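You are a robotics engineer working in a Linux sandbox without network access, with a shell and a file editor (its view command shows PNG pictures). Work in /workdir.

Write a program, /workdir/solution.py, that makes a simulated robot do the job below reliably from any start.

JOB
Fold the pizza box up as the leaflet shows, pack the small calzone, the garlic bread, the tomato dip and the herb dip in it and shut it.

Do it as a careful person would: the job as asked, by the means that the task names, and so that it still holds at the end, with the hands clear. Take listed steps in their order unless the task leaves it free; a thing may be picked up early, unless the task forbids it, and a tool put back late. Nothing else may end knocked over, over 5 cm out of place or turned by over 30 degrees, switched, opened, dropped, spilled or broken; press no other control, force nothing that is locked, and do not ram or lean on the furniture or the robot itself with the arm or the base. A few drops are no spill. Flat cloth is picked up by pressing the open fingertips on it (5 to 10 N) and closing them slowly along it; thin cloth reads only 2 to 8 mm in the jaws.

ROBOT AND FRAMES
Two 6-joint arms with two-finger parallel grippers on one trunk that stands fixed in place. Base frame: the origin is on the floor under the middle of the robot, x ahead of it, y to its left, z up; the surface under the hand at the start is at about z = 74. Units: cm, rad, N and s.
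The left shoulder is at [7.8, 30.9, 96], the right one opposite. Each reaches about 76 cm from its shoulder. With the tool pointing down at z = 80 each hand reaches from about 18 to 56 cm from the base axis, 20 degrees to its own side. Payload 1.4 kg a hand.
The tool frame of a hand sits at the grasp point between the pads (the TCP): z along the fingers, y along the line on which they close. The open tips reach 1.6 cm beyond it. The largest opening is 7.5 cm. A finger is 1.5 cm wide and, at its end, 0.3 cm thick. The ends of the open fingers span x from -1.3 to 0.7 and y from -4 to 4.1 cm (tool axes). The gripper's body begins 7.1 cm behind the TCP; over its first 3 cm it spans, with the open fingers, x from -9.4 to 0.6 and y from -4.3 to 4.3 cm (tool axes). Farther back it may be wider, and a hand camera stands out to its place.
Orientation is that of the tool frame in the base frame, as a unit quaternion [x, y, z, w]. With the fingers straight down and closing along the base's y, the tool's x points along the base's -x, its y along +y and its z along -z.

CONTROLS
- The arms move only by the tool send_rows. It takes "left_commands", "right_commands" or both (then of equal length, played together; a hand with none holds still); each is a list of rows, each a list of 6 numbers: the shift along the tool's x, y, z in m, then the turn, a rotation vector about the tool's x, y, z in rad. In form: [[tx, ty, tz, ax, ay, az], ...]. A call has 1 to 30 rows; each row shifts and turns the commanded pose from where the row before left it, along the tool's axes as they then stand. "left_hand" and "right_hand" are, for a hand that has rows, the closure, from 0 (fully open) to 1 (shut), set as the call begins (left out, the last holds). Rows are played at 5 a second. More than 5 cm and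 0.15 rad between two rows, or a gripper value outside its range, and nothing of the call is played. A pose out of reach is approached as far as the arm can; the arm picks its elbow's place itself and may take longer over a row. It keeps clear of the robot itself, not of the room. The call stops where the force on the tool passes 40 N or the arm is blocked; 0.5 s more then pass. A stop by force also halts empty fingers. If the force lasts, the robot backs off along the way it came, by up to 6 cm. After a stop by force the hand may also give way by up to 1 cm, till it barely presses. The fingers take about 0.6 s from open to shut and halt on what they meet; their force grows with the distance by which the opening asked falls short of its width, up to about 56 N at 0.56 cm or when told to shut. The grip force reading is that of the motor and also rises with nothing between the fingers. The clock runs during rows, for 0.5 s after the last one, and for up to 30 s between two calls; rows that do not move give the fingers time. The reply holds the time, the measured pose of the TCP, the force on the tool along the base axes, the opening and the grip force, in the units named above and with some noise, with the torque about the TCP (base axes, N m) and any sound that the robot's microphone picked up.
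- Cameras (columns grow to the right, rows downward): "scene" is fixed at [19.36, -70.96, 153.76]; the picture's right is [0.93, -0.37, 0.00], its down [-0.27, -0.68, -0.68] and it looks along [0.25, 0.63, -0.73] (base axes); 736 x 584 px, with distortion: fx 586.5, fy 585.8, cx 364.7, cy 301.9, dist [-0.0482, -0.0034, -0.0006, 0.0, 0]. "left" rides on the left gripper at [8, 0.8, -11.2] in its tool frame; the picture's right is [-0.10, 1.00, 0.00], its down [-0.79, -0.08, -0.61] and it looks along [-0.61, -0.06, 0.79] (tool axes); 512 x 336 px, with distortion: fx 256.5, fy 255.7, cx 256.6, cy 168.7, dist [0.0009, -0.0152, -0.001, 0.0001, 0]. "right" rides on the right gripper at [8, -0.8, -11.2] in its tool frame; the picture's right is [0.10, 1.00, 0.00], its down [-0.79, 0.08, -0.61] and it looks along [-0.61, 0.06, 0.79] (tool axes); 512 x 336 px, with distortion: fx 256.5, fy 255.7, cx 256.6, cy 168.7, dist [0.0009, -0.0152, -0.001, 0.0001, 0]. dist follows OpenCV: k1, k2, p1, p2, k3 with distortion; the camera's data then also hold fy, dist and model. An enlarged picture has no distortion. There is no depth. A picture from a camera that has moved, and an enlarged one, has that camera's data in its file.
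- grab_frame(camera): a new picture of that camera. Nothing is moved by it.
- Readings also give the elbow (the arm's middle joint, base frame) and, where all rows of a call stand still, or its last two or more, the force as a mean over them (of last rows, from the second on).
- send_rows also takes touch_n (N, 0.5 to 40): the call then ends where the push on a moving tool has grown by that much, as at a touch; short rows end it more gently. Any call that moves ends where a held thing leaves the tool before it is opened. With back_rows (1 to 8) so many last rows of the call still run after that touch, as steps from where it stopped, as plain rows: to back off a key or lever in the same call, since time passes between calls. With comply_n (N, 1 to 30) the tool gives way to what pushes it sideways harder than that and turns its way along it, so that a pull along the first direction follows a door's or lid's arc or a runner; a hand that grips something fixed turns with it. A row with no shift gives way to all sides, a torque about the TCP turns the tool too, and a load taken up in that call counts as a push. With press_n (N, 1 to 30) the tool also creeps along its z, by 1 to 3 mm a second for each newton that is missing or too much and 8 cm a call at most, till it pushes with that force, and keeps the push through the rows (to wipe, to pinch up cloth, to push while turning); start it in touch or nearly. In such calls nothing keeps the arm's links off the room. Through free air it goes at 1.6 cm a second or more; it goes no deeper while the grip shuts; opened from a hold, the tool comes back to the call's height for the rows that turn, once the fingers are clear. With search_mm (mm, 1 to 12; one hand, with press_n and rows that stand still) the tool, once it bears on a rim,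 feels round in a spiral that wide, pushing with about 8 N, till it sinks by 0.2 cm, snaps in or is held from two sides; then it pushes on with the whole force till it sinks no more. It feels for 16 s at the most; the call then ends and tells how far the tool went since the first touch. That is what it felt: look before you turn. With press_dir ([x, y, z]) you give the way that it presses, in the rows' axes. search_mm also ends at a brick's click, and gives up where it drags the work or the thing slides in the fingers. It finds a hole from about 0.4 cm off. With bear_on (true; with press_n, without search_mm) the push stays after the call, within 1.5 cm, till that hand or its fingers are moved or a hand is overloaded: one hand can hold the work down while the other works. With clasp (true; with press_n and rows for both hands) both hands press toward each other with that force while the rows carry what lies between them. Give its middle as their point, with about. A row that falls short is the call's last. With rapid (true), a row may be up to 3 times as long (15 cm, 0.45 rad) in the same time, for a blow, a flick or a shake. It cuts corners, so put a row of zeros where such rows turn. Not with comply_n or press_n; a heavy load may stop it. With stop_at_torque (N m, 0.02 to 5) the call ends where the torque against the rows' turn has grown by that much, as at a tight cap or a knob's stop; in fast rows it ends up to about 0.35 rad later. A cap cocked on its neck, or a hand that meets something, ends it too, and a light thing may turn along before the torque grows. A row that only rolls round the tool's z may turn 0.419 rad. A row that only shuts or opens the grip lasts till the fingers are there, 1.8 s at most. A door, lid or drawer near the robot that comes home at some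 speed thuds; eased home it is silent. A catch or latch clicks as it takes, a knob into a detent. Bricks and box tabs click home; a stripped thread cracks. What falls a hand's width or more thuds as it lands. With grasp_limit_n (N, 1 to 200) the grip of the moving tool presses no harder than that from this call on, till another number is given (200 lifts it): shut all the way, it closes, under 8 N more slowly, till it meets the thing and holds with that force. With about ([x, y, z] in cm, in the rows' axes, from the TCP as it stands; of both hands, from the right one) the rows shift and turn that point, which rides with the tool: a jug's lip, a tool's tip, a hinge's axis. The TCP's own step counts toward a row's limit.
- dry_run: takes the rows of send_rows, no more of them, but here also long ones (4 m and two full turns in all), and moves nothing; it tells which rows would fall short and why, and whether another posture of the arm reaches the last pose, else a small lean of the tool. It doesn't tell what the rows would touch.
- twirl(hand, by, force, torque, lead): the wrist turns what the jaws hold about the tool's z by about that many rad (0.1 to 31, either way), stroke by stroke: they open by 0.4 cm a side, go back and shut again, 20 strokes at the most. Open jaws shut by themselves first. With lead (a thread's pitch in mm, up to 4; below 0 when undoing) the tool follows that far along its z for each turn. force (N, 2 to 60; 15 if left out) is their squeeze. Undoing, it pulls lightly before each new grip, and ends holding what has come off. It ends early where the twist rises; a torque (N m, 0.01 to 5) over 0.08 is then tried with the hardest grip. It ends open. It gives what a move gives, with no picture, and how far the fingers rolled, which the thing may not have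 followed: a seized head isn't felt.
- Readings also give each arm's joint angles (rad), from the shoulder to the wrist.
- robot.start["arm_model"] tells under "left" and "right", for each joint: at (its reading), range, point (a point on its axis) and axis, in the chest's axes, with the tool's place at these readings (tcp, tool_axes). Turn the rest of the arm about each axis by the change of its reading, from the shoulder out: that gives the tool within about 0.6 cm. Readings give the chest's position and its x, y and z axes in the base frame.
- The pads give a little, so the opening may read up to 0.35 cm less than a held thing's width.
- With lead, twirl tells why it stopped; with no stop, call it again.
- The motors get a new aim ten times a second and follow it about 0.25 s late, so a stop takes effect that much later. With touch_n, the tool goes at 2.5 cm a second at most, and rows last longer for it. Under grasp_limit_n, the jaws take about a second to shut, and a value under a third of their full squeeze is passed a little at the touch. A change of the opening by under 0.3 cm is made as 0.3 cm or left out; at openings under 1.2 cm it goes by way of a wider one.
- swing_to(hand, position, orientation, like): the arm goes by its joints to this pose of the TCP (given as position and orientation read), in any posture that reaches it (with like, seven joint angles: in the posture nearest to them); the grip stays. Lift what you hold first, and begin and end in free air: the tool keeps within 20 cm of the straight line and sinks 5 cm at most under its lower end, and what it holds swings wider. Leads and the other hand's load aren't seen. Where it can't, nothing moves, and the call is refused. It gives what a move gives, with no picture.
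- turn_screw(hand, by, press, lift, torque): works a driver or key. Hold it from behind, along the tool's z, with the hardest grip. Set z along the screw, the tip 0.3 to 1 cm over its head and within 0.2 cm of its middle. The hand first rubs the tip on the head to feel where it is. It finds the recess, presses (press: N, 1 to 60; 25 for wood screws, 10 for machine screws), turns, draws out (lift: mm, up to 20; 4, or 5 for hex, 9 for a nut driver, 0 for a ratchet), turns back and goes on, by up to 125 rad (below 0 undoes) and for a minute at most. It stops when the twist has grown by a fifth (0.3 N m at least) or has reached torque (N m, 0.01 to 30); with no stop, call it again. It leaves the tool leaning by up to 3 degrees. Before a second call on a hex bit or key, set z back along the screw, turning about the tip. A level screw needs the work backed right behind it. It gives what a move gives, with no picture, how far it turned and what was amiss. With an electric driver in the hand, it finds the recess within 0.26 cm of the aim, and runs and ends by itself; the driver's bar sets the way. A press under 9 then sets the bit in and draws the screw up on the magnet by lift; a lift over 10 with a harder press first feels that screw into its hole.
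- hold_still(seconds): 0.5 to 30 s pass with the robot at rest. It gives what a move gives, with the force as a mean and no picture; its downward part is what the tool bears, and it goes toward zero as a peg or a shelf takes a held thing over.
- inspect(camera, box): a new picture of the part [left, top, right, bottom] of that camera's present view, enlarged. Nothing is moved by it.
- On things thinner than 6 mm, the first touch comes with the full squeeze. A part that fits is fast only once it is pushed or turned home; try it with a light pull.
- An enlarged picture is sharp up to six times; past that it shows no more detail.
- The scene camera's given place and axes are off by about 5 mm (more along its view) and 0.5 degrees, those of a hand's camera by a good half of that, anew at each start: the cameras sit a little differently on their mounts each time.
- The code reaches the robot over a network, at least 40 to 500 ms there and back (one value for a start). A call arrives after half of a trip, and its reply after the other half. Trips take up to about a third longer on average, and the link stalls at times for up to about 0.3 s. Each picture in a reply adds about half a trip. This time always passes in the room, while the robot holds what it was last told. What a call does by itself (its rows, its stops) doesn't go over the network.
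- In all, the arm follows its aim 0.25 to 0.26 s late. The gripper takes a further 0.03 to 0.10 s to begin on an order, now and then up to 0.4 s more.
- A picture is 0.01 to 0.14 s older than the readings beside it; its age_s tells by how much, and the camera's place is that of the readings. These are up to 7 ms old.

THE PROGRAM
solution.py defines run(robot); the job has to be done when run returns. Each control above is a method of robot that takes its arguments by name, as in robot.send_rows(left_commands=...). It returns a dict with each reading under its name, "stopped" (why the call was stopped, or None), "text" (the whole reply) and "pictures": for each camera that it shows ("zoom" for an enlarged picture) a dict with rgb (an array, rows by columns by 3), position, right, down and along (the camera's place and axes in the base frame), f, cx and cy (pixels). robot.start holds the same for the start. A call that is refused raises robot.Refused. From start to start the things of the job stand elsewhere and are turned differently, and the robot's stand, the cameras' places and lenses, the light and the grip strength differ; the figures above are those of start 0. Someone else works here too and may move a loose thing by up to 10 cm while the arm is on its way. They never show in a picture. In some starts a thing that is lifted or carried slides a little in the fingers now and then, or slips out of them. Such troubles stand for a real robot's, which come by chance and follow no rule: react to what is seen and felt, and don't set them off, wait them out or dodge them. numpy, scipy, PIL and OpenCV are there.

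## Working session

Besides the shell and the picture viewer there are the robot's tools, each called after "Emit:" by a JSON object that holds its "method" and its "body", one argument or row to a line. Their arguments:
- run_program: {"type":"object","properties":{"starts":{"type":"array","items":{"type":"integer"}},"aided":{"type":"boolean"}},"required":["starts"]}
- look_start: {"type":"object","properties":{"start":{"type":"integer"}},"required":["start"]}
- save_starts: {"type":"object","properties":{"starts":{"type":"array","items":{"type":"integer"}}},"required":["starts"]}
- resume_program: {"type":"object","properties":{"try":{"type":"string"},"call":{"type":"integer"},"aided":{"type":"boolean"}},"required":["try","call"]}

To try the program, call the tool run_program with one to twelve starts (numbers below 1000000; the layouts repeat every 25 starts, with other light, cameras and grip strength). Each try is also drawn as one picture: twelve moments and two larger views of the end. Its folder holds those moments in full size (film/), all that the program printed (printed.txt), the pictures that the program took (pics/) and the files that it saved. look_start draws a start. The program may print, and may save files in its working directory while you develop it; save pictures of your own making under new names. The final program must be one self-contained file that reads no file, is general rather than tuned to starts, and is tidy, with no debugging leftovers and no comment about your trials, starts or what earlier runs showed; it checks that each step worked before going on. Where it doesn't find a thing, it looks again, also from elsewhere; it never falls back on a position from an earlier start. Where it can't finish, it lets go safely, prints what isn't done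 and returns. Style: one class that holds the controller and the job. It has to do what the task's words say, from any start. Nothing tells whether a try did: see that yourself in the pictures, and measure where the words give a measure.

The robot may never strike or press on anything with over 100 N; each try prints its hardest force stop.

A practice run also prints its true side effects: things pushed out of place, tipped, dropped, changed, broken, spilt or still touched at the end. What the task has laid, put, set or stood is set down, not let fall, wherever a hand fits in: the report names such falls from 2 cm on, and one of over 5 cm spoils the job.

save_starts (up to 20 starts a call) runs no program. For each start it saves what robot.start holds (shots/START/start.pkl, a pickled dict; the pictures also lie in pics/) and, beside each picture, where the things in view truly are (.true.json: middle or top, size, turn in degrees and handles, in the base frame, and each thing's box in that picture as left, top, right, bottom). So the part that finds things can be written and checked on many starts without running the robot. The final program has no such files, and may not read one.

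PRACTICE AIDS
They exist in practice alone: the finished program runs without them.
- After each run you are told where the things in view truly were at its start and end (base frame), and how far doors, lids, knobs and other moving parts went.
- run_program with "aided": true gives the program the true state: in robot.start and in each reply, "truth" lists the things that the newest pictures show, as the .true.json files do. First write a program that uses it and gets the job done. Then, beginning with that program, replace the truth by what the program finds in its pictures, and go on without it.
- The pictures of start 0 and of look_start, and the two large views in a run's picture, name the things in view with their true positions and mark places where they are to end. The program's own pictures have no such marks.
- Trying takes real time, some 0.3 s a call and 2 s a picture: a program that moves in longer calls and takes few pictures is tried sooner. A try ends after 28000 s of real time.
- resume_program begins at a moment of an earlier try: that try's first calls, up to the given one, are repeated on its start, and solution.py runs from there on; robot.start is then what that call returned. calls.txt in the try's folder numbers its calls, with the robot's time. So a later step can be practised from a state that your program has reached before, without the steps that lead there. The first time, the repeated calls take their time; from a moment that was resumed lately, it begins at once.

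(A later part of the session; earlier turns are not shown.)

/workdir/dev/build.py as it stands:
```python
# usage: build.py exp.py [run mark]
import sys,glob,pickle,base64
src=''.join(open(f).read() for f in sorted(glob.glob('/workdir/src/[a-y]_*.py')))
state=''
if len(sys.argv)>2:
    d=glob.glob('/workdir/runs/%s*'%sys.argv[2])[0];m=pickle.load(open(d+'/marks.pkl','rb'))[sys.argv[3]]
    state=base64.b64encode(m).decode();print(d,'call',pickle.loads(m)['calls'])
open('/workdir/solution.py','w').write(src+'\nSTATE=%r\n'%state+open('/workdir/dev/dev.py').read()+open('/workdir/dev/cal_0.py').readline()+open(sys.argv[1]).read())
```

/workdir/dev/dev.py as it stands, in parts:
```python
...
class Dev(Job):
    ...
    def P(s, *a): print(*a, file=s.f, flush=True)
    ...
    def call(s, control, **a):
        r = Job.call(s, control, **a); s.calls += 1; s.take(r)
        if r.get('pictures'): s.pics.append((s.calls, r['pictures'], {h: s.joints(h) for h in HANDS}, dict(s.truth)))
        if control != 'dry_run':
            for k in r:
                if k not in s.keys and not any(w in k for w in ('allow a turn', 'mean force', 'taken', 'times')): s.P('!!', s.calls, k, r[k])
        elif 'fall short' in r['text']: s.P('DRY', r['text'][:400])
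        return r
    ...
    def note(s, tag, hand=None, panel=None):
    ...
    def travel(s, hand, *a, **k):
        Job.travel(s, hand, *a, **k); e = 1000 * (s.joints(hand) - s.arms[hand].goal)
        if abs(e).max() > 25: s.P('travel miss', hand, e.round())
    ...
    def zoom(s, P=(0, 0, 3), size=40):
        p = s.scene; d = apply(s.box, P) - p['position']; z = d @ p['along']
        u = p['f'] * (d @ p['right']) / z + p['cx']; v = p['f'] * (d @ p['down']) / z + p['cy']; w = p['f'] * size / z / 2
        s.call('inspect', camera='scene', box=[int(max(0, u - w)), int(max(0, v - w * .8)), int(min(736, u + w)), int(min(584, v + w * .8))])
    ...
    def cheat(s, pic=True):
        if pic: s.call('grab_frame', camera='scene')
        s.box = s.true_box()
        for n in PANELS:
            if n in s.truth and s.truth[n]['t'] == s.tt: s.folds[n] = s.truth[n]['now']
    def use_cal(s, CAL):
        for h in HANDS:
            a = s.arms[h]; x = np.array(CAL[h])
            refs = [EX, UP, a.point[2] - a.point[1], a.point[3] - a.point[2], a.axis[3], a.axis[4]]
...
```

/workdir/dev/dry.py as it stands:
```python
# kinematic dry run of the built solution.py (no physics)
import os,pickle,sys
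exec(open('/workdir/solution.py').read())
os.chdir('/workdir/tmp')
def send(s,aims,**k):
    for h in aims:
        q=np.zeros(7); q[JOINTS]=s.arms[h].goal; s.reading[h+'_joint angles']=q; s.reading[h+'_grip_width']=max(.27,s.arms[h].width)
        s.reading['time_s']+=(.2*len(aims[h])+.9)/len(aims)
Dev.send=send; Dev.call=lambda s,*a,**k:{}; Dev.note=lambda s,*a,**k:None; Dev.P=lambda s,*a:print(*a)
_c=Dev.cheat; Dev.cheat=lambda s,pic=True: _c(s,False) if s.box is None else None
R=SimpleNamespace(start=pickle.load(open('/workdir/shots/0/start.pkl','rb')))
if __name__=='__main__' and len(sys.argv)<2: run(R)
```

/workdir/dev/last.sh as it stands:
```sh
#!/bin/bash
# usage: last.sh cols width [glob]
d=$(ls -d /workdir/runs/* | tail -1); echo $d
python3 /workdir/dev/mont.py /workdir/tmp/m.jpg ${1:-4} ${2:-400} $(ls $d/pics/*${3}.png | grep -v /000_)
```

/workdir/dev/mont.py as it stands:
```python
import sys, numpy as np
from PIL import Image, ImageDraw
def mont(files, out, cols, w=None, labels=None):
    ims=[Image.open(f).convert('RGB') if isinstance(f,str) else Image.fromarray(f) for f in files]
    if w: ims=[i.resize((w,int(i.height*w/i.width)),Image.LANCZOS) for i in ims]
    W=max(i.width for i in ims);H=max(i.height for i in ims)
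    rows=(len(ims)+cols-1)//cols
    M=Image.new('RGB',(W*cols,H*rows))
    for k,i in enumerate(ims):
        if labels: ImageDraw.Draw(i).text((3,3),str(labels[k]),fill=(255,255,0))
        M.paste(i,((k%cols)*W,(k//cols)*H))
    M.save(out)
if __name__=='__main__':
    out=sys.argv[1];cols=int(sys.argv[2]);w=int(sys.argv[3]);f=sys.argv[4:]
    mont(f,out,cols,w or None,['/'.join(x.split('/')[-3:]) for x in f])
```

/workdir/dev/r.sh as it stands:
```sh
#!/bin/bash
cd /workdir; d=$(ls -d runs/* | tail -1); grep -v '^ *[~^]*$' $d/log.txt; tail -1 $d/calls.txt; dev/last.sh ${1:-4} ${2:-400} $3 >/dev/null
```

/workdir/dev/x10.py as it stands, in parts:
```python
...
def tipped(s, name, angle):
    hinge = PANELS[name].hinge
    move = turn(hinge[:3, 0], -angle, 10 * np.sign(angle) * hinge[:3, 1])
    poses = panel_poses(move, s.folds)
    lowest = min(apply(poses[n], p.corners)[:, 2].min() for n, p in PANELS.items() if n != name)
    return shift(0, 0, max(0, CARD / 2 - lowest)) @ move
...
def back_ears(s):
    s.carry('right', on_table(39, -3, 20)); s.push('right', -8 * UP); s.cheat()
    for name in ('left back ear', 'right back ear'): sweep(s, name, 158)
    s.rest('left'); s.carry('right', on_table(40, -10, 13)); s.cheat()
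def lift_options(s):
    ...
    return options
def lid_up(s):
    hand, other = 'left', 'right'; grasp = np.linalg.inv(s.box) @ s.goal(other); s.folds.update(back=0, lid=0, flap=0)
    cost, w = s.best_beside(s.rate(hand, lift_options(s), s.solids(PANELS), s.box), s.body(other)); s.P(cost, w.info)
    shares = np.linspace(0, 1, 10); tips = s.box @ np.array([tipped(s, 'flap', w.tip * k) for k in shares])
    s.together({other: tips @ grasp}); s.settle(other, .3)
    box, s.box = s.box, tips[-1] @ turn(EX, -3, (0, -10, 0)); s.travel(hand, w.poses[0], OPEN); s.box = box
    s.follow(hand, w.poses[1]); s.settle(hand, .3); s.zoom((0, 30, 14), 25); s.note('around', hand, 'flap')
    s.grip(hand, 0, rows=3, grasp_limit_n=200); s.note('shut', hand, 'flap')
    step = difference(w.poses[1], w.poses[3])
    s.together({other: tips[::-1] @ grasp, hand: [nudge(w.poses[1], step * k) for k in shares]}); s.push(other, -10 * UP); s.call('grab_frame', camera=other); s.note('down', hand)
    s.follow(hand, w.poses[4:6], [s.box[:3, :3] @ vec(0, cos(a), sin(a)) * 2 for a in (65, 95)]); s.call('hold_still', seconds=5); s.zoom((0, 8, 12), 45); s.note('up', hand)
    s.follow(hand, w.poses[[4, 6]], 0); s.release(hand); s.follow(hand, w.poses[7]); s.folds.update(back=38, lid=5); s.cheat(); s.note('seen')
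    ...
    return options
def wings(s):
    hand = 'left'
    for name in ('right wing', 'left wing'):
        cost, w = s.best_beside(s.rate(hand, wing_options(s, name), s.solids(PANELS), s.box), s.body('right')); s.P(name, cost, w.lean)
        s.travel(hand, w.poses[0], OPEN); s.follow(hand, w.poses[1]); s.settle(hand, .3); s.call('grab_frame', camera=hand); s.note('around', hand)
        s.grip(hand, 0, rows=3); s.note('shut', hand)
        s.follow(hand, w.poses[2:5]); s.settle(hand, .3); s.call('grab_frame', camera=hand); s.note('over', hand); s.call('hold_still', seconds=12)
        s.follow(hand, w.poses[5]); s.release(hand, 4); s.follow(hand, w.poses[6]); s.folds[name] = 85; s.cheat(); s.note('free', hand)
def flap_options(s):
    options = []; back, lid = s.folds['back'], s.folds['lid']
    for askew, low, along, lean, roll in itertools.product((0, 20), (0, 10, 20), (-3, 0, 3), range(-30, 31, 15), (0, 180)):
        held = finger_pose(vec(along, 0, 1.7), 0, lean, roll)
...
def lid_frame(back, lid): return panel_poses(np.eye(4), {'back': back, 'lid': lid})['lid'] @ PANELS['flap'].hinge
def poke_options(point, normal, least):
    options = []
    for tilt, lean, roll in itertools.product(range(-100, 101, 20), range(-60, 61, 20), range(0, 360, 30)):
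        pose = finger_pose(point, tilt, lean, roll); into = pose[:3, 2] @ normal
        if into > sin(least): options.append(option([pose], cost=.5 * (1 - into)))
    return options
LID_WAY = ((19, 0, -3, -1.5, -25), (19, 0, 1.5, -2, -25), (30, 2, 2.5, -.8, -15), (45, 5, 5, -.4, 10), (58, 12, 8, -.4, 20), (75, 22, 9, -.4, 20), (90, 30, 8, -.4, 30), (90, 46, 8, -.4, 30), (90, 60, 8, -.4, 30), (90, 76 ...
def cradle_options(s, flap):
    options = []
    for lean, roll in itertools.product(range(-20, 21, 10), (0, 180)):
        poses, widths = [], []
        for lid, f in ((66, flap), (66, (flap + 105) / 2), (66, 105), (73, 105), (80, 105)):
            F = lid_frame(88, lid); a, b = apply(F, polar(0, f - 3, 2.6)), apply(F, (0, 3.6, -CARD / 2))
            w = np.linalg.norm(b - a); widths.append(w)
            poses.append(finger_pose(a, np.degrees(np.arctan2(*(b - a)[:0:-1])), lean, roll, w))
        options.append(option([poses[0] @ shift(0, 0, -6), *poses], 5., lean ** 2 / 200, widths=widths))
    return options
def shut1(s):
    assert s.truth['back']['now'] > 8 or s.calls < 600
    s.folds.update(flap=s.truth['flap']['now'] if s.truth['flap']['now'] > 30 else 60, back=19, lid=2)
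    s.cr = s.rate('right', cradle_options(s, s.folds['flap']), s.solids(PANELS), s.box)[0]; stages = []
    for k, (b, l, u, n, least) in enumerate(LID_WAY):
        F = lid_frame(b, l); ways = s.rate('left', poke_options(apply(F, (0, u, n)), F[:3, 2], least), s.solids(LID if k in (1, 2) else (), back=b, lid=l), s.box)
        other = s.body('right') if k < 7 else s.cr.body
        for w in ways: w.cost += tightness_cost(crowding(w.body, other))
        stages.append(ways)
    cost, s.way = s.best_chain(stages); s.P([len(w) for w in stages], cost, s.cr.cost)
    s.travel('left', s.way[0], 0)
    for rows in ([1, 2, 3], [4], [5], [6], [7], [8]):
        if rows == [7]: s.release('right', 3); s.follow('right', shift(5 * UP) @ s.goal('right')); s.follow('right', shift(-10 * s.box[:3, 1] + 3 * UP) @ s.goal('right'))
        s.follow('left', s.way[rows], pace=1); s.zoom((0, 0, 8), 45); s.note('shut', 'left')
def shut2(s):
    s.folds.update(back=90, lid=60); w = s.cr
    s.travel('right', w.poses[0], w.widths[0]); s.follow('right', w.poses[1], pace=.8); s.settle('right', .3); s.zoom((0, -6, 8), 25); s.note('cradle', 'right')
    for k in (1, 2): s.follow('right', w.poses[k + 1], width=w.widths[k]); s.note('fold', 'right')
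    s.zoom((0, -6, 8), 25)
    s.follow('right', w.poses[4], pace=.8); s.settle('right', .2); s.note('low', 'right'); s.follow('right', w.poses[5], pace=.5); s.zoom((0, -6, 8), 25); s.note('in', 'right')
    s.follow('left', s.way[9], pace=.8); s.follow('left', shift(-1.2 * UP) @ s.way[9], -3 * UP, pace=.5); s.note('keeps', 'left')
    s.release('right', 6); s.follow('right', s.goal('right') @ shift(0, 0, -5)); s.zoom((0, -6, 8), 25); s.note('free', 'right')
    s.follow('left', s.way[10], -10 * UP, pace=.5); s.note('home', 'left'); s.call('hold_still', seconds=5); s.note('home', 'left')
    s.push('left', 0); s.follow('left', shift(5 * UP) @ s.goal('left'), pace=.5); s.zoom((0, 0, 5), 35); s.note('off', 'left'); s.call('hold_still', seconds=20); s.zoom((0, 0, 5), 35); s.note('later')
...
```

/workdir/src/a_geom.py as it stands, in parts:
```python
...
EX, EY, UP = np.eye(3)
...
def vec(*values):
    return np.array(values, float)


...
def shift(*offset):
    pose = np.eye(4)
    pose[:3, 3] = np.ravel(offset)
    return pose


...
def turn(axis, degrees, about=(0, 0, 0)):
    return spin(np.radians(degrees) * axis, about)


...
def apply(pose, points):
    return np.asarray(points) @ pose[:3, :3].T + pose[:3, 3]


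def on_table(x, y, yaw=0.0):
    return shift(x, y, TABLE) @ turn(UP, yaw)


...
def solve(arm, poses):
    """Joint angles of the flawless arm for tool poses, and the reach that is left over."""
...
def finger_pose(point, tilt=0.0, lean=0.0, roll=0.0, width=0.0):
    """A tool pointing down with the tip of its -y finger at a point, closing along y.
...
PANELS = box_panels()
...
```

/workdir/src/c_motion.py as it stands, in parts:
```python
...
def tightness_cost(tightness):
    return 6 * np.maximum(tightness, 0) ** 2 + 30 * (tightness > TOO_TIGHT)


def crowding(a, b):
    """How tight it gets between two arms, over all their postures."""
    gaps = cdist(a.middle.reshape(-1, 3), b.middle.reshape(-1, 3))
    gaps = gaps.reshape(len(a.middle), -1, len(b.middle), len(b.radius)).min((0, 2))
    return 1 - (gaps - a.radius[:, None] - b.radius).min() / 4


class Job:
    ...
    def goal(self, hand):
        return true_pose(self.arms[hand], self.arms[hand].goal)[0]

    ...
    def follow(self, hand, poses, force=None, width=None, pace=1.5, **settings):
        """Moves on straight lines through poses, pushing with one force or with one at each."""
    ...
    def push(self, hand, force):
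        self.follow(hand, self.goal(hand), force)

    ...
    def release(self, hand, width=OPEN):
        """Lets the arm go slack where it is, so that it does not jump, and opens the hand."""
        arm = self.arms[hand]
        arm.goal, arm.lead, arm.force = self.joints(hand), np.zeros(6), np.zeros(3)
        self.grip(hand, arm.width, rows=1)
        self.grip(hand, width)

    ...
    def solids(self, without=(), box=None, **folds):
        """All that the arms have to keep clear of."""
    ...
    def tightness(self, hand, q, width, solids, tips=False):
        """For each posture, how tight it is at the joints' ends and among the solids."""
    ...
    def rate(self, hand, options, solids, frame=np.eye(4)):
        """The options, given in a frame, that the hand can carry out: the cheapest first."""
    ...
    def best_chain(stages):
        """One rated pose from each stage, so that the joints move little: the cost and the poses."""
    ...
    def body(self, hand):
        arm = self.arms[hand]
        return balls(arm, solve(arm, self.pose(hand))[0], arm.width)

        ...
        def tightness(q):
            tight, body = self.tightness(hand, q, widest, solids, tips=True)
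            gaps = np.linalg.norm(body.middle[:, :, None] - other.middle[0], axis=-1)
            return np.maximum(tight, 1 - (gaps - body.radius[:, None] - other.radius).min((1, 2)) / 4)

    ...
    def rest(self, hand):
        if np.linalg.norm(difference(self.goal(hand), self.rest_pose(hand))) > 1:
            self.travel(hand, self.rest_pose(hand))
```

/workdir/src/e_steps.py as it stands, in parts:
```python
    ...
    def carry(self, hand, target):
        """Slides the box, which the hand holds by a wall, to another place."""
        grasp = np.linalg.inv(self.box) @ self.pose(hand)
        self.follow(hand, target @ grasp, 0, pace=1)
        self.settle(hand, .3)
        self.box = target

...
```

```bash
cd /workdir && cat > tmp/t.py <<'E'
import sys; sys.argv=['a','b']
exec(open('/workdir/dev/dry.py').read())
s=Dev(R)
arm=s.arms['left']
s.folds.update(back=35,lid=5)
for box in ((40,-14,15),(42,-10,30)):
  s.box=on_table(*box)
  for name in ('left wing','right wing'):
    hinge = s.hinge(name); way = np.sign(hinge[0, 3])
    for lean in (105,90,75,60,45):
        held = finger_pose(vec(3.0 * way, 0, 2.3), 0, way * lean, 90 + 90 * way)
        turned = [turn(EX, 90 - a) @ held for a in (0, 50, 100, 150)]
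        q,sp=solve(arm,s.box@hinge@np.array(turned))
        t,_=s.tightness('left',q,1.,s.solids(PANELS))
        print(box,name[0],lean,'sp %.0f'%sp.min(),'J2',q[:,1].min().round(1),'J3',q[:,2].min().round(1),'J4',q[:,3].round(1),'J5',q[:,4].round(1),'J6',q[:,5].round(1),t.max().round(2))
print(arm.low,arm.high)
E
python3 tmp/t.py
```

```text
(40, -14, 15) l 105 sp 39 J2 -0.4 J3 2.9 J4 [ 0.1 -0.2 -0.5 -0.4] J5 [0.8 0.8 0.9 1.1] J6 [-2.2 -1.1 -0.2  0.6] 1.8
(40, -14, 15) l 90 sp 32 J2 -0.5 J3 2.6 J4 [-0.2 -0.   0.   0. ] J5 [1.2 1.2 1.1 0.9] J6 [-1.9 -1.  -0.3  0.4] 1.89
(40, -14, 15) l 75 sp 25 J2 -0.4 J3 2.3 J4 [-0.4  0.2  0.4  0.4] J5 [1.8 1.6 1.2 0.9] J6 [-1.6 -0.9 -0.4  0.2] 1.89
(40, -14, 15) l 60 sp 18 J2 -0.2 J3 2.0 J4 [-0.5  0.4  0.7  0.8] J5 [2.2 1.8 1.3 0.8] J6 [-1.4 -0.7 -0.4 -0.1] 1.89
(40, -14, 15) l 45 sp 12 J2 0.1 J3 1.7 J4 [-0.4  0.6  1.   1.2] J5 [2.6 2.  1.4 0.9] J6 [-1.2 -0.6 -0.4 -0.2] 2.0
(40, -14, 15) r 105 sp 22 J2 0.3 J3 2.2 J4 [-0.1 -0.2  0.   0.5] J5 [0.9 0.7 0.6 0.6] J6 [ 0.7 -0.  -1.  -2.2] 1.35
(40, -14, 15) r 90 sp 16 J2 0.1 J3 1.8 J4 [0.4 0.4 0.3 0.1] J5 [0.8 0.8 0.8 0.8] J6 [ 0.5 -0.3 -1.  -1.9] 0.56
(40, -14, 15) r 75 sp 9 J2 0.0 J3 1.4 J4 [ 0.9  0.9  0.5 -0. ] J5 [0.7 0.9 1.1 1.2] J6 [ 0.2 -0.4 -1.  -1.7] 0.08
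(40, -14, 15) r 60 sp 2 J2 0.0 J3 0.8 J4 [ 1.6  1.3  0.7 -0.1] J5 [0.7 1.  1.4 1.6] J6 [-0.1 -0.5 -0.9 -1.5] 1.19
(40, -14, 15) r 45 sp -4 J2 0.1 J3 0.2 J4 [ 2.2  1.9  1.  -0.1] J5 [0.7 1.1 1.6 1.9] J6 [-0.4 -0.6 -0.9 -1.4] 2.55
(42, -10, 30) l 105 sp 43 J2 -0.6 J3 3.0 J4 [-0.2 -0.4 -0.5 -0.4] J5 [1.3 1.4 1.5 1.6] J6 [-1.6 -0.7  0.1  0.9] 1.85
(42, -10, 30) l 90 sp 36 J2 -0.5 J3 2.8 J4 [-0.2 -0.1 -0.  -0.1] J5 [1.8 1.7 1.4 1.2] J6 [-1.4 -0.6  0.1  0.7] 1.89
(42, -10, 30) l 75 sp 29 J2 -0.3 J3 2.5 J4 [-0.2  0.2  0.3  0.2] J5 [2.2 1.9 1.4 1. ] J6 [-1.1 -0.5  0.   0.5] 1.89
(42, -10, 30) l 60 sp 23 J2 -0.0 J3 2.2 J4 [0.  0.5 0.6 0.5] J5 [2.5 2.  1.4 0.9] J6 [-0.9 -0.3 -0.   0.3] 2.27
(42, -10, 30) l 45 sp 17 J2 0.2 J3 1.9 J4 [0.4 0.8 0.9 0.9] J5 [2.7 2.1 1.4 0.8] J6 [-0.5 -0.2 -0.   0.1] 2.27
(42, -10, 30) r 105 sp 31 J2 -0.0 J3 2.6 J4 [-0.3 -0.4 -0.3  0.1] J5 [1.  0.9 0.7 0.6] J6 [ 0.9  0.1 -0.7 -1.8] 0.42
(42, -10, 30) r 90 sp 25 J2 -0.2 J3 2.3 J4 [ 0.1  0.1  0.1 -0.1] J5 [0.8 0.9 1.  1. ] J6 [ 0.7 -0.1 -0.8 -1.6] 0.08
(42, -10, 30) r 75 sp 18 J2 -0.2 J3 2.0 J4 [ 0.5  0.6  0.4 -0.1] J5 [0.7 0.9 1.2 1.4] J6 [ 0.4 -0.2 -0.8 -1.4] 0.08
(42, -10, 30) r 60 sp 12 J2 -0.1 J3 1.6 J4 [ 1.1  1.   0.6 -0. ] J5 [0.6 1.  1.5 1.8] J6 [ 0.1 -0.3 -0.7 -1.3] -0.11
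(42, -10, 30) r 45 sp 5 J2 0.1 J3 1.2 J4 [1.6 1.4 0.9 0.1] J5 [0.6 1.1 1.6 2.2] J6 [-0.3 -0.4 -0.6 -1.1] 1.17
[-2.58 -1.54  0.03 -1.54  0.03 -2.06] [3.02 2.06 3.05 1.54 3.11 2.06]
```

```bash
cd /workdir && python3 - <<'E'
s=open('dev/x10.py').read()
s=s.replace("""    for name in ('right wing', 'left wing'):
        cost""","""    for name in ('right wing', 'left wing'):
        if name[0] == 'l':
            s.rest(hand); s.carry('right', on_table(44, -20, 17)); s.cheat(); flat = s.box; grasp = np.linalg.inv(flat) @ s.goal('right')
            s.box = flat @ tipped(s, 'flap', 12); s.follow('right', s.box @ grasp, -8 * UP, pace=1)
        cost""")
s=s.replace("""s.folds[name] = 85; s.cheat(); s.note('free', hand)""","""s.folds[name] = 85
        if name[0] == 'l': s.follow('right', flat @ grasp, pace=1); s.box = flat
        s.cheat(); s.note('free', hand)
    s.rest(hand); s.carry('right', on_table(40, -12, 13)); s.cheat()""")
open('dev/x10.py','w').write(s)
E
python3 dev/build.py dev/x10.py 053 handle && time python3 dev/dry.py
```

```text
/workdir/runs/053_start0 call 598
left back ear [11, 21, 28, 32, 41, 59] 0.8392648172639235
right back ear [75, 72, 66, 62, 60, 65] 0.3275307922544376
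== back_ears: call 598, 630 s
0.8610962814142431 (26, 15, -20, 4, 15)
== lid_up: call 598, 658 s
Traceback (most recent call last):
  File "<string>", line 962, in run
  File "<string>", line 1034, in wings
AttributeError: 'NoneType' object has no attribute 'lean'

real	0m1.121s
user	0m1.288s
sys	0m0.036s
```

```bash
cd /workdir && sed -i "s/s.rest('left'); s.carry('right', on_table(40, -10, 13)); s.cheat()/s.rest('left'); s.carry('right', on_table(40, -13, 24)); s.cheat()/" dev/x10.py && python3 dev/build.py dev/x10.py 053 handle && time python3 dev/dry.py
```

```text
/workdir/runs/053_start0 call 598
left back ear [11, 21, 28, 32, 41, 59] 0.8392648172639235
right back ear [75, 72, 66, 62, 60, 65] 0.3275307922544376
== back_ears: call 598, 630 s
2.605750428032808 (26, 15, -20, 0, 15)
== lid_up: call 598, 659 s
right wing 0.0 75
left wing 0.1568226144831539 75
== wings: call 598, 719 s
0.19886600360710652 (0, 10, -3, 15)
== flap2: call 598, 740 s
[20, 19, 35, 11, 30, 73, 97, 111, 104, 74, 25] 0.8798465728286277 0.5
== shut1: call 598, 769 s
== shut2: call 598, 799 s
real	0m2.090s
user	0m2.215s
sys	0m0.080s
```

Emit:
{"method": "resume_program", "body": {
  "try": "053_start0",
  "call": 598,
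  "aided": true
}}

```text
start 0: the program ran to its end; ended at 702 s after 78 calls; force stops 0; side effects: pz box front is still touched; pz box inner is still touched; picture: runs/058_start0/film.png
truly, at the start (base frame, cm): pizza box middle [47.5, -14.2, 74.1], turned -1.0 degrees; small calzone middle [54.0, 33.8, 76.5], turned 142.0 degrees; pizza box inside top [47.5, -14.0, 74.3], turned -1.0 degrees; garlic bread middle [43.7, 42.0, 76.2], turned 142.0 degrees; tomato dip middle [33.7, -41.8, 75.5], turned -107.0 degrees; herb dip middle [56.1, -43.2, 75.5], turned 125.0 degrees; serving board middle [49.4, 37.6, 74.5], turned 52.0 degrees; pizza box left side middle [35.4, -13.9, 74.1], turned to 0.0 degrees (shut 90.0, open 0.0); pizza box left front ear middle [35.1, -26.7, 74.1], turned to -0.0 degrees (shut 90.0, open 0.0); pizza box left back ear middle [35.7, -1.3, 74.1], turned to 0.0 degrees (shut 90.0, open 0.0); pizza box lid flap middle [48.4, 22.2, 74.1], turned to 0.0 degrees (shut 90.0, open 0.0); pizza box front wall middle [47.2, -26.8, 74.1], turned to -0.0 degrees (shut 90.0, open 0.0); pizza box back wall middle [47.8, -1.6, 74.1], turned to -0.0 degrees (shut 90.0, open 0.0); pizza box wall top middle [47.1, -29.6, 74.1], turned to -0.0 degrees (shut 90.0, open 0.0); pizza box inner wall middle [47.1, -32.4, 74.1], turned to 0.0 degrees (shut 90.0, open 0.0); pizza box left lid wing middle [37.0, 11.1, 74.1], turned to 0.0 degrees (shut 90.0, open 0.0)
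truly, at the end (base frame, cm): pizza box middle [39.9, -13.0, 74.2], turned 24.0 degrees; small calzone middle [54.0, 33.8, 76.5], turned 142.0 degrees; pizza box inside top [39.8, -12.9, 74.4], turned 24.0 degrees; garlic bread middle [43.7, 42.0, 76.2], turned 142.0 degrees; tomato dip middle [33.7, -41.8, 75.5], turned -107.0 degrees; herb dip middle [56.1, -43.2, 75.5], turned 125.0 degrees; pizza box inner wall middle [43.7, -21.7, 76.7], turned to 92.1 degrees (shut 90.0, open 0.0); pizza box front wall middle [44.0, -22.3, 76.6], turned to 90.4 degrees (shut 90.0, open 0.0); pizza box wall top middle [43.8, -22.0, 79.1], turned to 88.5 degrees (shut 90.0, open 0.0); pizza box left side middle [31.0, -16.9, 76.7], turned to 89.2 degrees (shut 90.0, open 0.0); pizza box right side middle [48.8, -9.2, 76.7], turned to 89.2 degrees (shut 90.0, open 0.0); pizza box left back ear middle [29.6, -6.7, 76.8], turned to 88.7 degrees (shut 90.0, open 0.0); pizza box right back ear middle [42.4, -1.4, 76.8], turned to 93.2 degrees (shut 90.0, open 0.0); pizza box lid flap middle [25.4, 20.3, 74.2], turned to 0.9 degrees (shut 90.0, open 0.0); pizza box back wall middle [34.8, -1.4, 74.2], turned to -2.7 degrees (shut 90.0, open 0.0); pizza box lid middle [30.0, 9.7, 74.1], turned to 2.2 degrees (shut 90.0, open 0.0)
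truly, parts that move: pizza box left side turns from 90 (shut) to 0 (open) degrees: 0 at the start, 0 to 89.2 on the way, 89.2 at the end; pizza box left front ear turns from 90 (shut) to 0 (open) degrees: -0 at the start, -0 to 89.7 on the way, 89.7 at the end; pizza box left back ear turns from 90 (shut) to 0 (open) degrees: 0 at the start, 0 to 149 on the way, 88.7 at the end; pizza box lid flap turns from 90 (shut) to 0 (open) degrees: 0 at the start, 0 to 0.9 on the way, 0.9 at the end; pizza box front wall turns from 90 (shut) to 0 (open) degrees: -0 at the start, -0 to 90.4 on the way, 90.4 at the end; pizza box back wall turns from 90 (shut) to 0 (open) degrees: -0 at the start, -21.6 to -0 on the way, -2.7 at the end; pizza box wall top turns from 90 (shut) to 0 (open) degrees: -0 at the start, -0 to 88.5 on the way, 88.5 at the end; pizza box inner wall turns from 90 (shut) to 0 (open) degrees: 0 at the start, 0 to 92.2 on the way, 92.1 at the end
```

```bash
cd /workdir && dev/r.sh 4 400 zoom
```

```text
left back ear [12, 21, 30, 32, 41, 59] 0.8390570923226784
over l [-6.9 6.9 1.8] e [ 0. -0.2 -0.1] F [ 1. 0. -2.] w0.00 pb=[39.1, -3.3, 74.1]/20/0 ls=89 lfe=90 lbe=149 fr=90 to=89 in=92 lw=1 rfe=90 rs=89 rbe=71 rw=1
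free l [-6.2 12.5 7.1] e [ 0. -0.1 0.2] F [-1. 0. -1.] w0.00 lbe=89
right back ear [75, 70, 65, 62, 60, 64] 0.3275901023891178
over l [6.9 4.9 1.8] e [ 0. -0.1 -0.1] F [-1. -0. -2.] w0.00 rbe=156
free l [ 6.4 11.8 6.8] e [ 0. 0.1 -0.1] F [-0. -1. -2.] w0.00 rbe=93
== back_ears: call 640, 660 s
2.4733856593394936 (26, 15, -20, 0, 15)
around l [ 0.2 31.6 17.9] e [0.2 0. 0.2] F [ 1. 0. -1.] w7.49 z4.8 pb=[40.7, -14.1, 78.2]/24/24 ba=-22 to=87 lw=-1 li=-12
shut l [ 0.2 31.6 17.9] e [0.2 0. 0.1] F [ 1. 1. -1.] w0.00 z4.8
down l [-0.1 30.7 13.8] e [-0.1 0.1 -0.7] F [-1. 2. -1.] w0.00 pb=[39.9, -13.0, 74.2]/24/1 fl=1 to=89 lw=0 li=2
up l [ 0.3 7.8 25.1] e [ 0.3 -0.4 0.4] F [-1. 4. -1.] w0.00 ba=-3
seen
== lid_up: call 675, 701 s
Traceback (most recent call last):
  File "solution.py", line 962, in run
    if step.__name__ not in s.done: step(s); s.mark(step.__name__)
  File "solution.py", line 1034, in wings
    cost, w = s.best_beside(s.rate(hand, wing_options(s, name), s.solids(PANELS), s.box), s.body('right')); s.P(name, cost, w.lean)
AttributeError: 'NoneType' object has no attribute 'lean'
end
676 701.7 s grab_frame
```

```bash
cd /workdir && ls runs/058_start0/film runs/058_start0/pics | head -40; python3 dev/mont.py tmp/m.jpg 3 500 $(ls runs/058_start0/film/*.png | sed -n '9,10p') $(ls runs/058_start0/pics/*zoom.png)
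```

```text
runs/058_start0/film:
00_570s.png
01_592s.png
02_592s.png
03_596s.png
04_629s.png
05_661s.png
06_661s.png
07_696s.png
08_701s.png
09_702s.png
10_702s.png
11_702s.png

runs/058_start0/pics:
656_scene.json
656_scene.png
661_scene.json
661_scene.png
672_left.json
672_left.png
676_left.json
676_left.png
688_left.json
688_left.png
692_left.json
692_left.png
699_scene.json
699_scene.png
714_zoom.json
714_zoom.png
721_right.json
721_right.png
725_zoom.json
725_zoom.png
735_scene.json
735_scene.png
736_scene.json
736_scene.png
```

View /workdir/tmp/m.jpg

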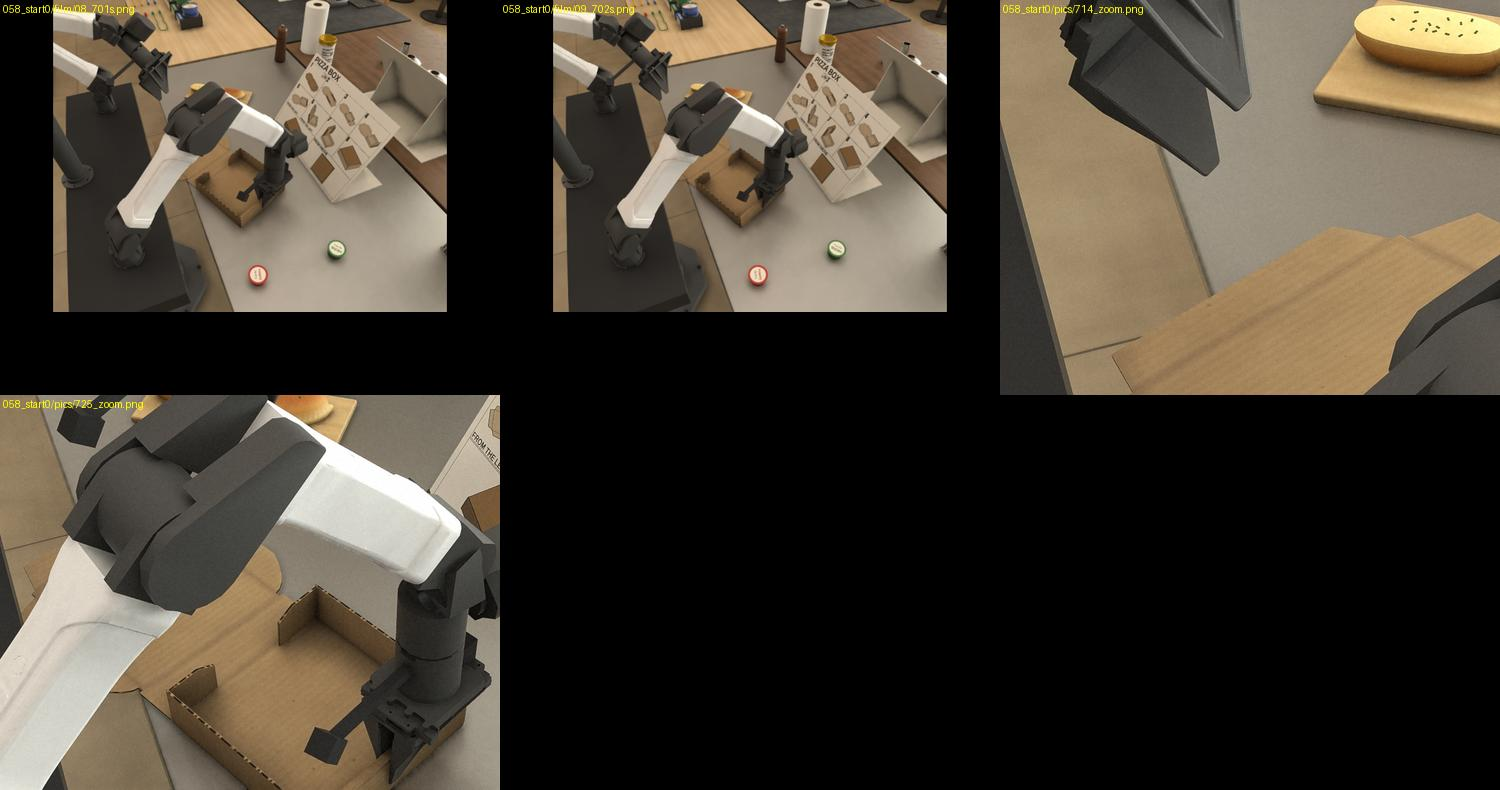

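```bash
cd /workdir
sed -i "s/^def lid_up(s):/def lid_up(s):\n    s.carry('right', on_table(43, -17, 19)); s.cheat()/" dev/x10.py && python3 dev/build.py dev/x10.py 058 back_ears && time python3 dev/dry.py
```

```text
/workdir/runs/058_start0 call 640
4.137486801039233 (26, 15, -20, 4, 30)
== lid_up: call 640, 693 s
right wing 0.0 75
left wing 0.1568226144831539 75
== wings: call 640, 753 s
0.19886600360710652 (0, 10, -3, 15)
== flap2: call 640, 774 s
Traceback (most recent call last):
  File "<string>", line 962, in run
  File "<string>", line 1077, in shut1
AssertionError

real	0m1.429s
user	0m1.489s
sys	0m0.077s
```

Emit:
{"method": "resume_program", "body": {
  "try": "058_start0",
  "call": 640,
  "aided": true
}}

```text
start 0: the program ran to its end; ended at 942 s after 222 calls; force stops 0; side effects: pz box lid is still touched; picture: runs/059_start0/film.png
truly, at the start (base frame, cm): pizza box middle [47.5, -14.2, 74.1], turned -1.0 degrees; small calzone middle [54.0, 33.8, 76.5], turned 142.0 degrees; pizza box inside top [47.5, -14.0, 74.3], turned -1.0 degrees; garlic bread middle [43.7, 42.0, 76.2], turned 142.0 degrees; tomato dip middle [33.7, -41.8, 75.5], turned -107.0 degrees; herb dip middle [56.1, -43.2, 75.5], turned 125.0 degrees; serving board middle [49.4, 37.6, 74.5], turned 52.0 degrees; pizza box left side middle [35.4, -13.9, 74.1], turned to 0.0 degrees (shut 90.0, open 0.0); pizza box left front ear middle [35.1, -26.7, 74.1], turned to -0.0 degrees (shut 90.0, open 0.0); pizza box left back ear middle [35.7, -1.3, 74.1], turned to 0.0 degrees (shut 90.0, open 0.0); pizza box lid flap middle [48.4, 22.2, 74.1], turned to 0.0 degrees (shut 90.0, open 0.0); pizza box front wall middle [47.2, -26.8, 74.1], turned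 to -0.0 degrees (shut 90.0, open 0.0); pizza box back wall middle [47.8, -1.6, 74.1], turned to -0.0 degrees (shut 90.0, open 0.0); pizza box wall top middle [47.1, -29.6, 74.1], turned to -0.0 degrees (shut 90.0, open 0.0); pizza box inner wall middle [47.1, -32.4, 74.1], turned to 0.0 degrees (shut 90.0, open 0.0); pizza box left lid wing middle [37.0, 11.1, 74.1], turned to 0.0 degrees (shut 90.0, open 0.0)
truly, at the end (base frame, cm): pizza box middle [45.0, -31.7, 74.2], turned 12.0 degrees; small calzone middle [54.0, 33.8, 76.5], turned 142.0 degrees; pizza box inside top [45.0, -31.5, 74.3], turned 12.0 degrees; garlic bread middle [43.7, 42.0, 76.2], turned 142.0 degrees; tomato dip middle [33.7, -41.8, 75.5], turned -107.0 degrees; herb dip middle [56.1, -43.2, 75.5], turned 125.0 degrees; pizza box lid middle [41.1, -13.5, 85.3], turned to 34.2 degrees (shut 90.0, open 0.0); pizza box left lid wing middle [32.3, -17.0, 86.4], turned to 86.1 degrees (shut 90.0, open 0.0); pizza box left back ear middle [36.2, -23.5, 76.6], turned to 88.5 degrees (shut 90.0, open 0.0); pizza box lid flap middle [40.5, -10.4, 95.7], turned to 56.8 degrees (shut 90.0, open 0.0); pizza box right lid wing middle [52.0, -11.1, 85.6], turned to 1.2 degrees (shut 90.0, open 0.0); pizza box back wall middle [42.5, -19.7, 75.4], turned to 29.8 degrees (shut 90.0, open 0.0); pizza box right back ear middle [49.8, -20.8, 76.6], turned to 92.5 degrees (shut 90.0, open 0.0); pizza box left side middle [35.5, -33.7, 76.6], turned to 89.2 degrees (shut 90.0, open 0.0); pizza box right side middle [54.5, -29.7, 76.6], turned to 89.2 degrees (shut 90.0, open 0.0); pizza box wall top middle [47.0, -41.4, 79.1], turned to 87.8 degrees (shut 90.0, open 0.0)
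truly, parts that move: pizza box left side turns from 90 (shut) to 0 (open) degrees: 0 at the start, 0 to 89.2 on the way, 89.2 at the end; pizza box left front ear turns from 90 (shut) to 0 (open) degrees: -0 at the start, -0 to 89.9 on the way, 89.6 at the end; pizza box left back ear turns from 90 (shut) to 0 (open) degrees: 0 at the start, 0 to 149 on the way, 88.5 at the end; pizza box lid flap turns from 90 (shut) to 0 (open) degrees: 0 at the start, -18.4 to 109.7 on the way, 56.8 at the end; pizza box front wall turns from 90 (shut) to 0 (open) degrees: -0 at the start, -0 to 90.5 on the way, 89.4 at the end; pizza box back wall turns from 90 (shut) to 0 (open) degrees: -0 at the start, -2.7 to 61.5 on the way, 29.8 at the end; pizza box wall top turns from 90 (shut) to 0 (open) degrees: -0 at the start, -0 to 89.2 on the way, 87.8 at the end; pizza box inner wall turns from 90 (shut) to 0 (open) degrees: 0 at the start, 0 to 93 on the way, 91.3 at the end
```

```bash
cd /workdir && dev/r.sh 4 400 zoom
```

```text
4.482115452636379 (26, 15, -20, 4, 30)
around l [-3.8 31.6 18.1] e [0.2 0. 0.3] F [ 1. -1. -1.] w7.49 z17.4 pb=[43.5, -18.2, 78.3]/20/24 ls=89 lfe=90 lbe=89 fr=90 ba=-3 to=88 in=92 lw=1 li=-1 rfe=90 rs=89 rbe=93 rw=1
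shut l [-3.9 31.6 18.1] e [ 0.1 -0. 0.3] F [-0. 0. -0.] w0.20 z17.9 fl=15 in=93
down l [-3.8 30.7 14. ] e [ 0.2 0.1 -0.5] F [-0. 1. -1.] w0.20 pb=[43.1, -17.7, 74.1]/19/0 fl=12 fr=91 to=89 in=92 li=16
up l [-3.8 9.7 24.5] e [ 0.2 1.5 -0.3] F [-0. 5. -2.] w0.20 pb=[43.1, -17.7, 74.2]/19/0 fl=-16 fr=90 li=46
seen pb=[43.1, -17.6, 74.1]/19/0 fl=-3 fr=91 li=21
== lid_up: call 678, 705 s
right wing 0.15 90
travel miss left [-12.  -2.  47. -39. -14.  -5.]
around l [11.5 21.4 15.2] e [ 0. 0.1 -0.2] F [-2. 1. 0.] w7.49 fr=90
shut l [11.4 21.4 15.2] e [-0.1 0.2 -0.2] F [-1. 2. -1.] w0.00
over l [ 7.4 20.2 16. ] e [ 0.2 -0.1 -0. ] F [-2. 1. 0.] w0.00 fr=91 ba=20
free l [ 9.3 22.6 20.9] e [ 0. 0.5 -0.4] F [ 0. 0. -2.] w4.02
travel miss left [-22.  -7.  32. -16. -17.  -4.]
left wing 0.0 75
travel miss left [ -5. -38.  47. -44.  -6. -13.]
around l [-11.4 25.5 11.3] e [0.1 0. 0.2] F [ 1. -0. -1.] w7.49 pb=[44.0, -19.8, 75.9]/18/10 fr=90 to=88
shut l [-11.4 25.6 11.4] e [0.1 0.1 0.2] F [ 1. -0. 0.] w0.20 lw=-1 li=22
over l [-7.1 25.1 11.5] e [ 0.1 0.4 -0.6] F [-5. 6. 0.] w0.23 pb=[44.2, -19.8, 75.9]/17/10 fl=-18 in=93 lw=146 li=24
free l [-9.3 23.6 24.7] e [ 0.1 0.5 -0.1] F [-0. -0. -1.] w4.02 pb=[44.2, -19.9, 74.1]/17/0 fl=-7 ba=18 in=92 lw=88 li=21
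travel miss left [-24.  -7.  32. -36. -19. -13.]
== wings: call 754, 810 s
0.18566192161295797 (0, 10, -3, 15)
travel miss left [-22.  41.  18. -26. -25. -18.]
around l [ 3. 31.4 14.4] e [ 0. 0.1 -0.2] F [-0. 0. -2.] w7.49 pb=[40.0, -11.8, 74.2]/13/0 li=20
shut l [ 3.1 31.3 14.5] e [ 0.1 0. -0.1] F [-1. 1. 0.] w0.20 fl=1
over l [ 3.3 33. 5.9] e [ 0.3 -0.1 0.1] F [ 1. -1. 0.] w0.20 fl=109 to=89 li=13
seen fl=57 to=88 li=21
== flap2: call 786, 846 s
[20, 18, 34, 11, 29, 71, 97, 112, 103, 74, 25] 0.897373996633662 0.5
travel miss left [ -3.  54.   1.  -9. -19. -16.]
shut l [ 0.1 23.2 14. ] e [ 0.1 0.1 -0.3] F [ 0. 1. -2.] w0.00 li=34
shut l [-0. 17.4 13.9] e [-0. 0.4 -0.9] F [-1. 2. 1.] w0.00 li=44
shut l [ 0. 11. 14.6] e [ 0. 0.4 -0.6] F [-2. 4. 1.] w0.00 ba=46 li=58
shut l [ 0.1 5.8 14.2] e [ 0.1 0.9 -0.8] F [-2. 6. 2.] w0.00 pb=[40.3, -12.4, 74.2]/12/0 fr=91 ba=60 to=89 in=91 lw=87 li=63
shut l [ 0.1 2.4 13.4] e [0.1 0.1 0.3] F [-1. 3. 1.] w0.00 pb=[41.5, -17.0, 74.1]/13/0 fr=89 ba=56 to=88 lw=86 li=64
shut l [ 0.4 0.4 12. ] e [ 0.4 -0.2 1. ] F [-2. 2. 3.] w0.00 pb=[42.3, -19.7, 74.1]/13/0
== shut1: call 814, 878 s
cradle r [ 0.2 -6.7 12.2] e [ 0.2 -0.2 0. ] F [-1. -0. -1.] w5.58 pb=[45.0, -31.1, 74.1]/13/0 ba=26 li=33
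fold r [-0.2 -6.2 11.6] e [-0.2 -0. -0.1] F [3. 0. 1.] w4.95
fold r [-0.3 -5.5 11.1] e [-0.3 0.2 -0.4] F [-0. 1. 0.] w4.06
low r [-0. -6.4 9.4] e [-0. -0. -0.] F [-1. 0. 2.] w4.06
in r [-0.4 -6.6 7.1] e [-0.4 0.2 -0.3] F [-0. 0. 1.] w4.06
keeps l [-0. -0.1 5.2] e [-0. 0.7 -1.8] F [-1. 2. 1.] w0.00 ba=24 li=31
free r [-1.4 -8.9 11.4] e [-0.2 0.1 -0. ] F [ 0. 1. -1.] w5.97
home l [-1.2 2.9 0.2] e [-1.2 4. -5.3] F [-2. 3. 4.] w0.00 pb=[45.0, -31.7, 74.1]/12/0 ba=27 li=33
home l [-1.2 2.9 0.2] e [-1.2 4. -5.3] F [-1. 2. 4.] w0.00
off l [ 0.4 -0.6 9.4] e [ 0.4 0.5 -1. ] F [ 0. 0. -2.] w0.00 pb=[45.0, -31.7, 74.2]/12/0 ba=30 li=34
later
== shut2: call 862, 942 s
862 941.9 s inspect
```

```bash
cd /workdir
python3 - <<'E'
s=open('dev/dev.py').read()
s=s.replace("""s.folds[n] = s.truth[n]['now']
    def use_cal""","""s.folds[n] = s.truth[n]['now']
        if s.truth['lid']['t'] == s.tt != s.truth['back']['t']:
            d = apply(np.linalg.inv(s.box), [s.truth['lid']['centre'], s.truth['lid']['pivot']]); s.folds['back'] = np.degrees(np.arctan2(*(d[0] - d[1])[:0:-1])) - s.folds['lid']
    def use_cal""")
open('dev/dev.py','w').write(s)
s=open('dev/x10.py').read()
s=s.replace("def wings(s):\n    hand = 'left'\n","def wings(s):\n    hand = 'left'; s.folds['back'] = 20\n")
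a=s.index("LID_WAY ="); b=s.index("def cradle_options")
s=s[:a]+"LID_WAY = ((42, 30, 9, -.4, 15), (55, 30, 14, -.4, 20), (75, 28, 16.5, -.4, 20), (90, 26, 16.5, -.4, 20), (90, 38, 13, -.4, 30), (90, 50, 10, -.4, 30), (90, 60, 8, -.4, 30), (90, 76, 8, -.4, 40), (90, 90, 8, -.4, 50))\n"+s[b:]
a=s.index("def shut1"); b=s.index("def shut2")
s=s[:a]+'''def shut1(s):
    if s.folds['flap'] < 30: s.folds['flap'] = 57
    b0, l0 = s.folds['back'], s.folds['lid']; s.P(s.folds)
    s.cr = s.rate('right', cradle_options(s, s.folds['flap']), s.solids(PANELS), s.box)[0]; stages = []
    for k, (b, l, u, n, least) in enumerate(((b0, l0, 3, -2.5, 5), ((b0 + 42) / 2, (l0 + 30) / 2, 4, -.4, 10)) + LID_WAY):
        F = lid_frame(b, l); ways = s.rate('left', poke_options(apply(F, (0, u, n)), F[:3, 2], least), s.solids(back=b, lid=l), s.box)
        other = s.body('right') if k < 7 else s.cr.body
        for w in ways: w.cost += tightness_cost(crowding(w.body, other))
        stages.append(ways)
    cost, s.way = s.best_chain(stages); s.P([len(w) for w in stages], cost, s.cr.cost)
    s.travel('left', s.way[0], 0); s.push('right', -10 * UP)
    for rows in ([1, 2], [3], [4], [5], [6], [7], [8]):
        if rows == [6]:
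            H = s.box @ s.hinge('front'); g = np.linalg.inv(H) @ s.goal('right'); roll = 180 * (g[1, 1] < 0); lean = np.degrees(np.arcsin(-g[0, 2]))
            s.call('hold_still', seconds=5); s.release('right', 2.6); s.note('open', 'right')
            s.follow('right', [H @ finger_pose(vec(g[0, 3], -.2, z), tilt, lean, roll, 2.6) for z, tilt in ((2.5, 0), (3.8, 15), (3.8, 50))], 3 * s.box[:3, 1], pace=1); s.zoom((0, 0, 8), 45); s.note('fork', 'right')
        s.follow('left', s.way[rows], -(0, 0, 1, 3, 5, 7, 5, 3, 1)[rows[-1]] * s.box[:3, 1], pace=1); s.zoom((0, 0, 8), 45); s.note('shut', 'left'); s.P('  back', s.back())
    s.follow('right', s.goal('right') @ shift(0, 0, -5), 0); s.cheat(); s.note('seen')
def back(s):
    d = apply(np.linalg.inv(s.box), [s.truth['lid']['centre'], s.truth['lid']['pivot']]); return round(np.degrees(np.arctan2(*(d[0] - d[1])[:0:-1])) % 360 - s.truth['lid']['now'])
Dev.back = back
'''+s[b:]
open('dev/x10.py','w').write(s)
E
python3 dev/build.py dev/x10.py 059 lid_up && time python3 dev/dry.py
```

```text
/workdir/runs/059_start0 call 678
right wing 0.0 75
left wing 0.0 75
== wings: call 678, 765 s
0.19886600360710652 (0, 10, -3, 15)
== flap2: call 678, 786 s
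{'front': 90.5, 'top': 89.1, 'inner': 91.6, 'back': 20, 'flap': 57, 'left side': 89.2, 'left front ear': 89.6, 'left back ear': 88.7, 'left wing': 85, 'right side': 89.2, 'right front ear': 89.7, 'right back ear': 93.2, 'lid': 21.3, 'right wing': 85}
[25, 17, 29, 36, 58, 81, 107, 111, 104, 74, 25] 0.4826792849649633 0.5
  back 20
  back 20
  back 20
  back 20
  back 20
  back 20
  back 20
== shut1: call 678, 818 s
== shut2: call 678, 850 s
real	0m2.343s
user	0m2.402s
sys	0m0.095s
```

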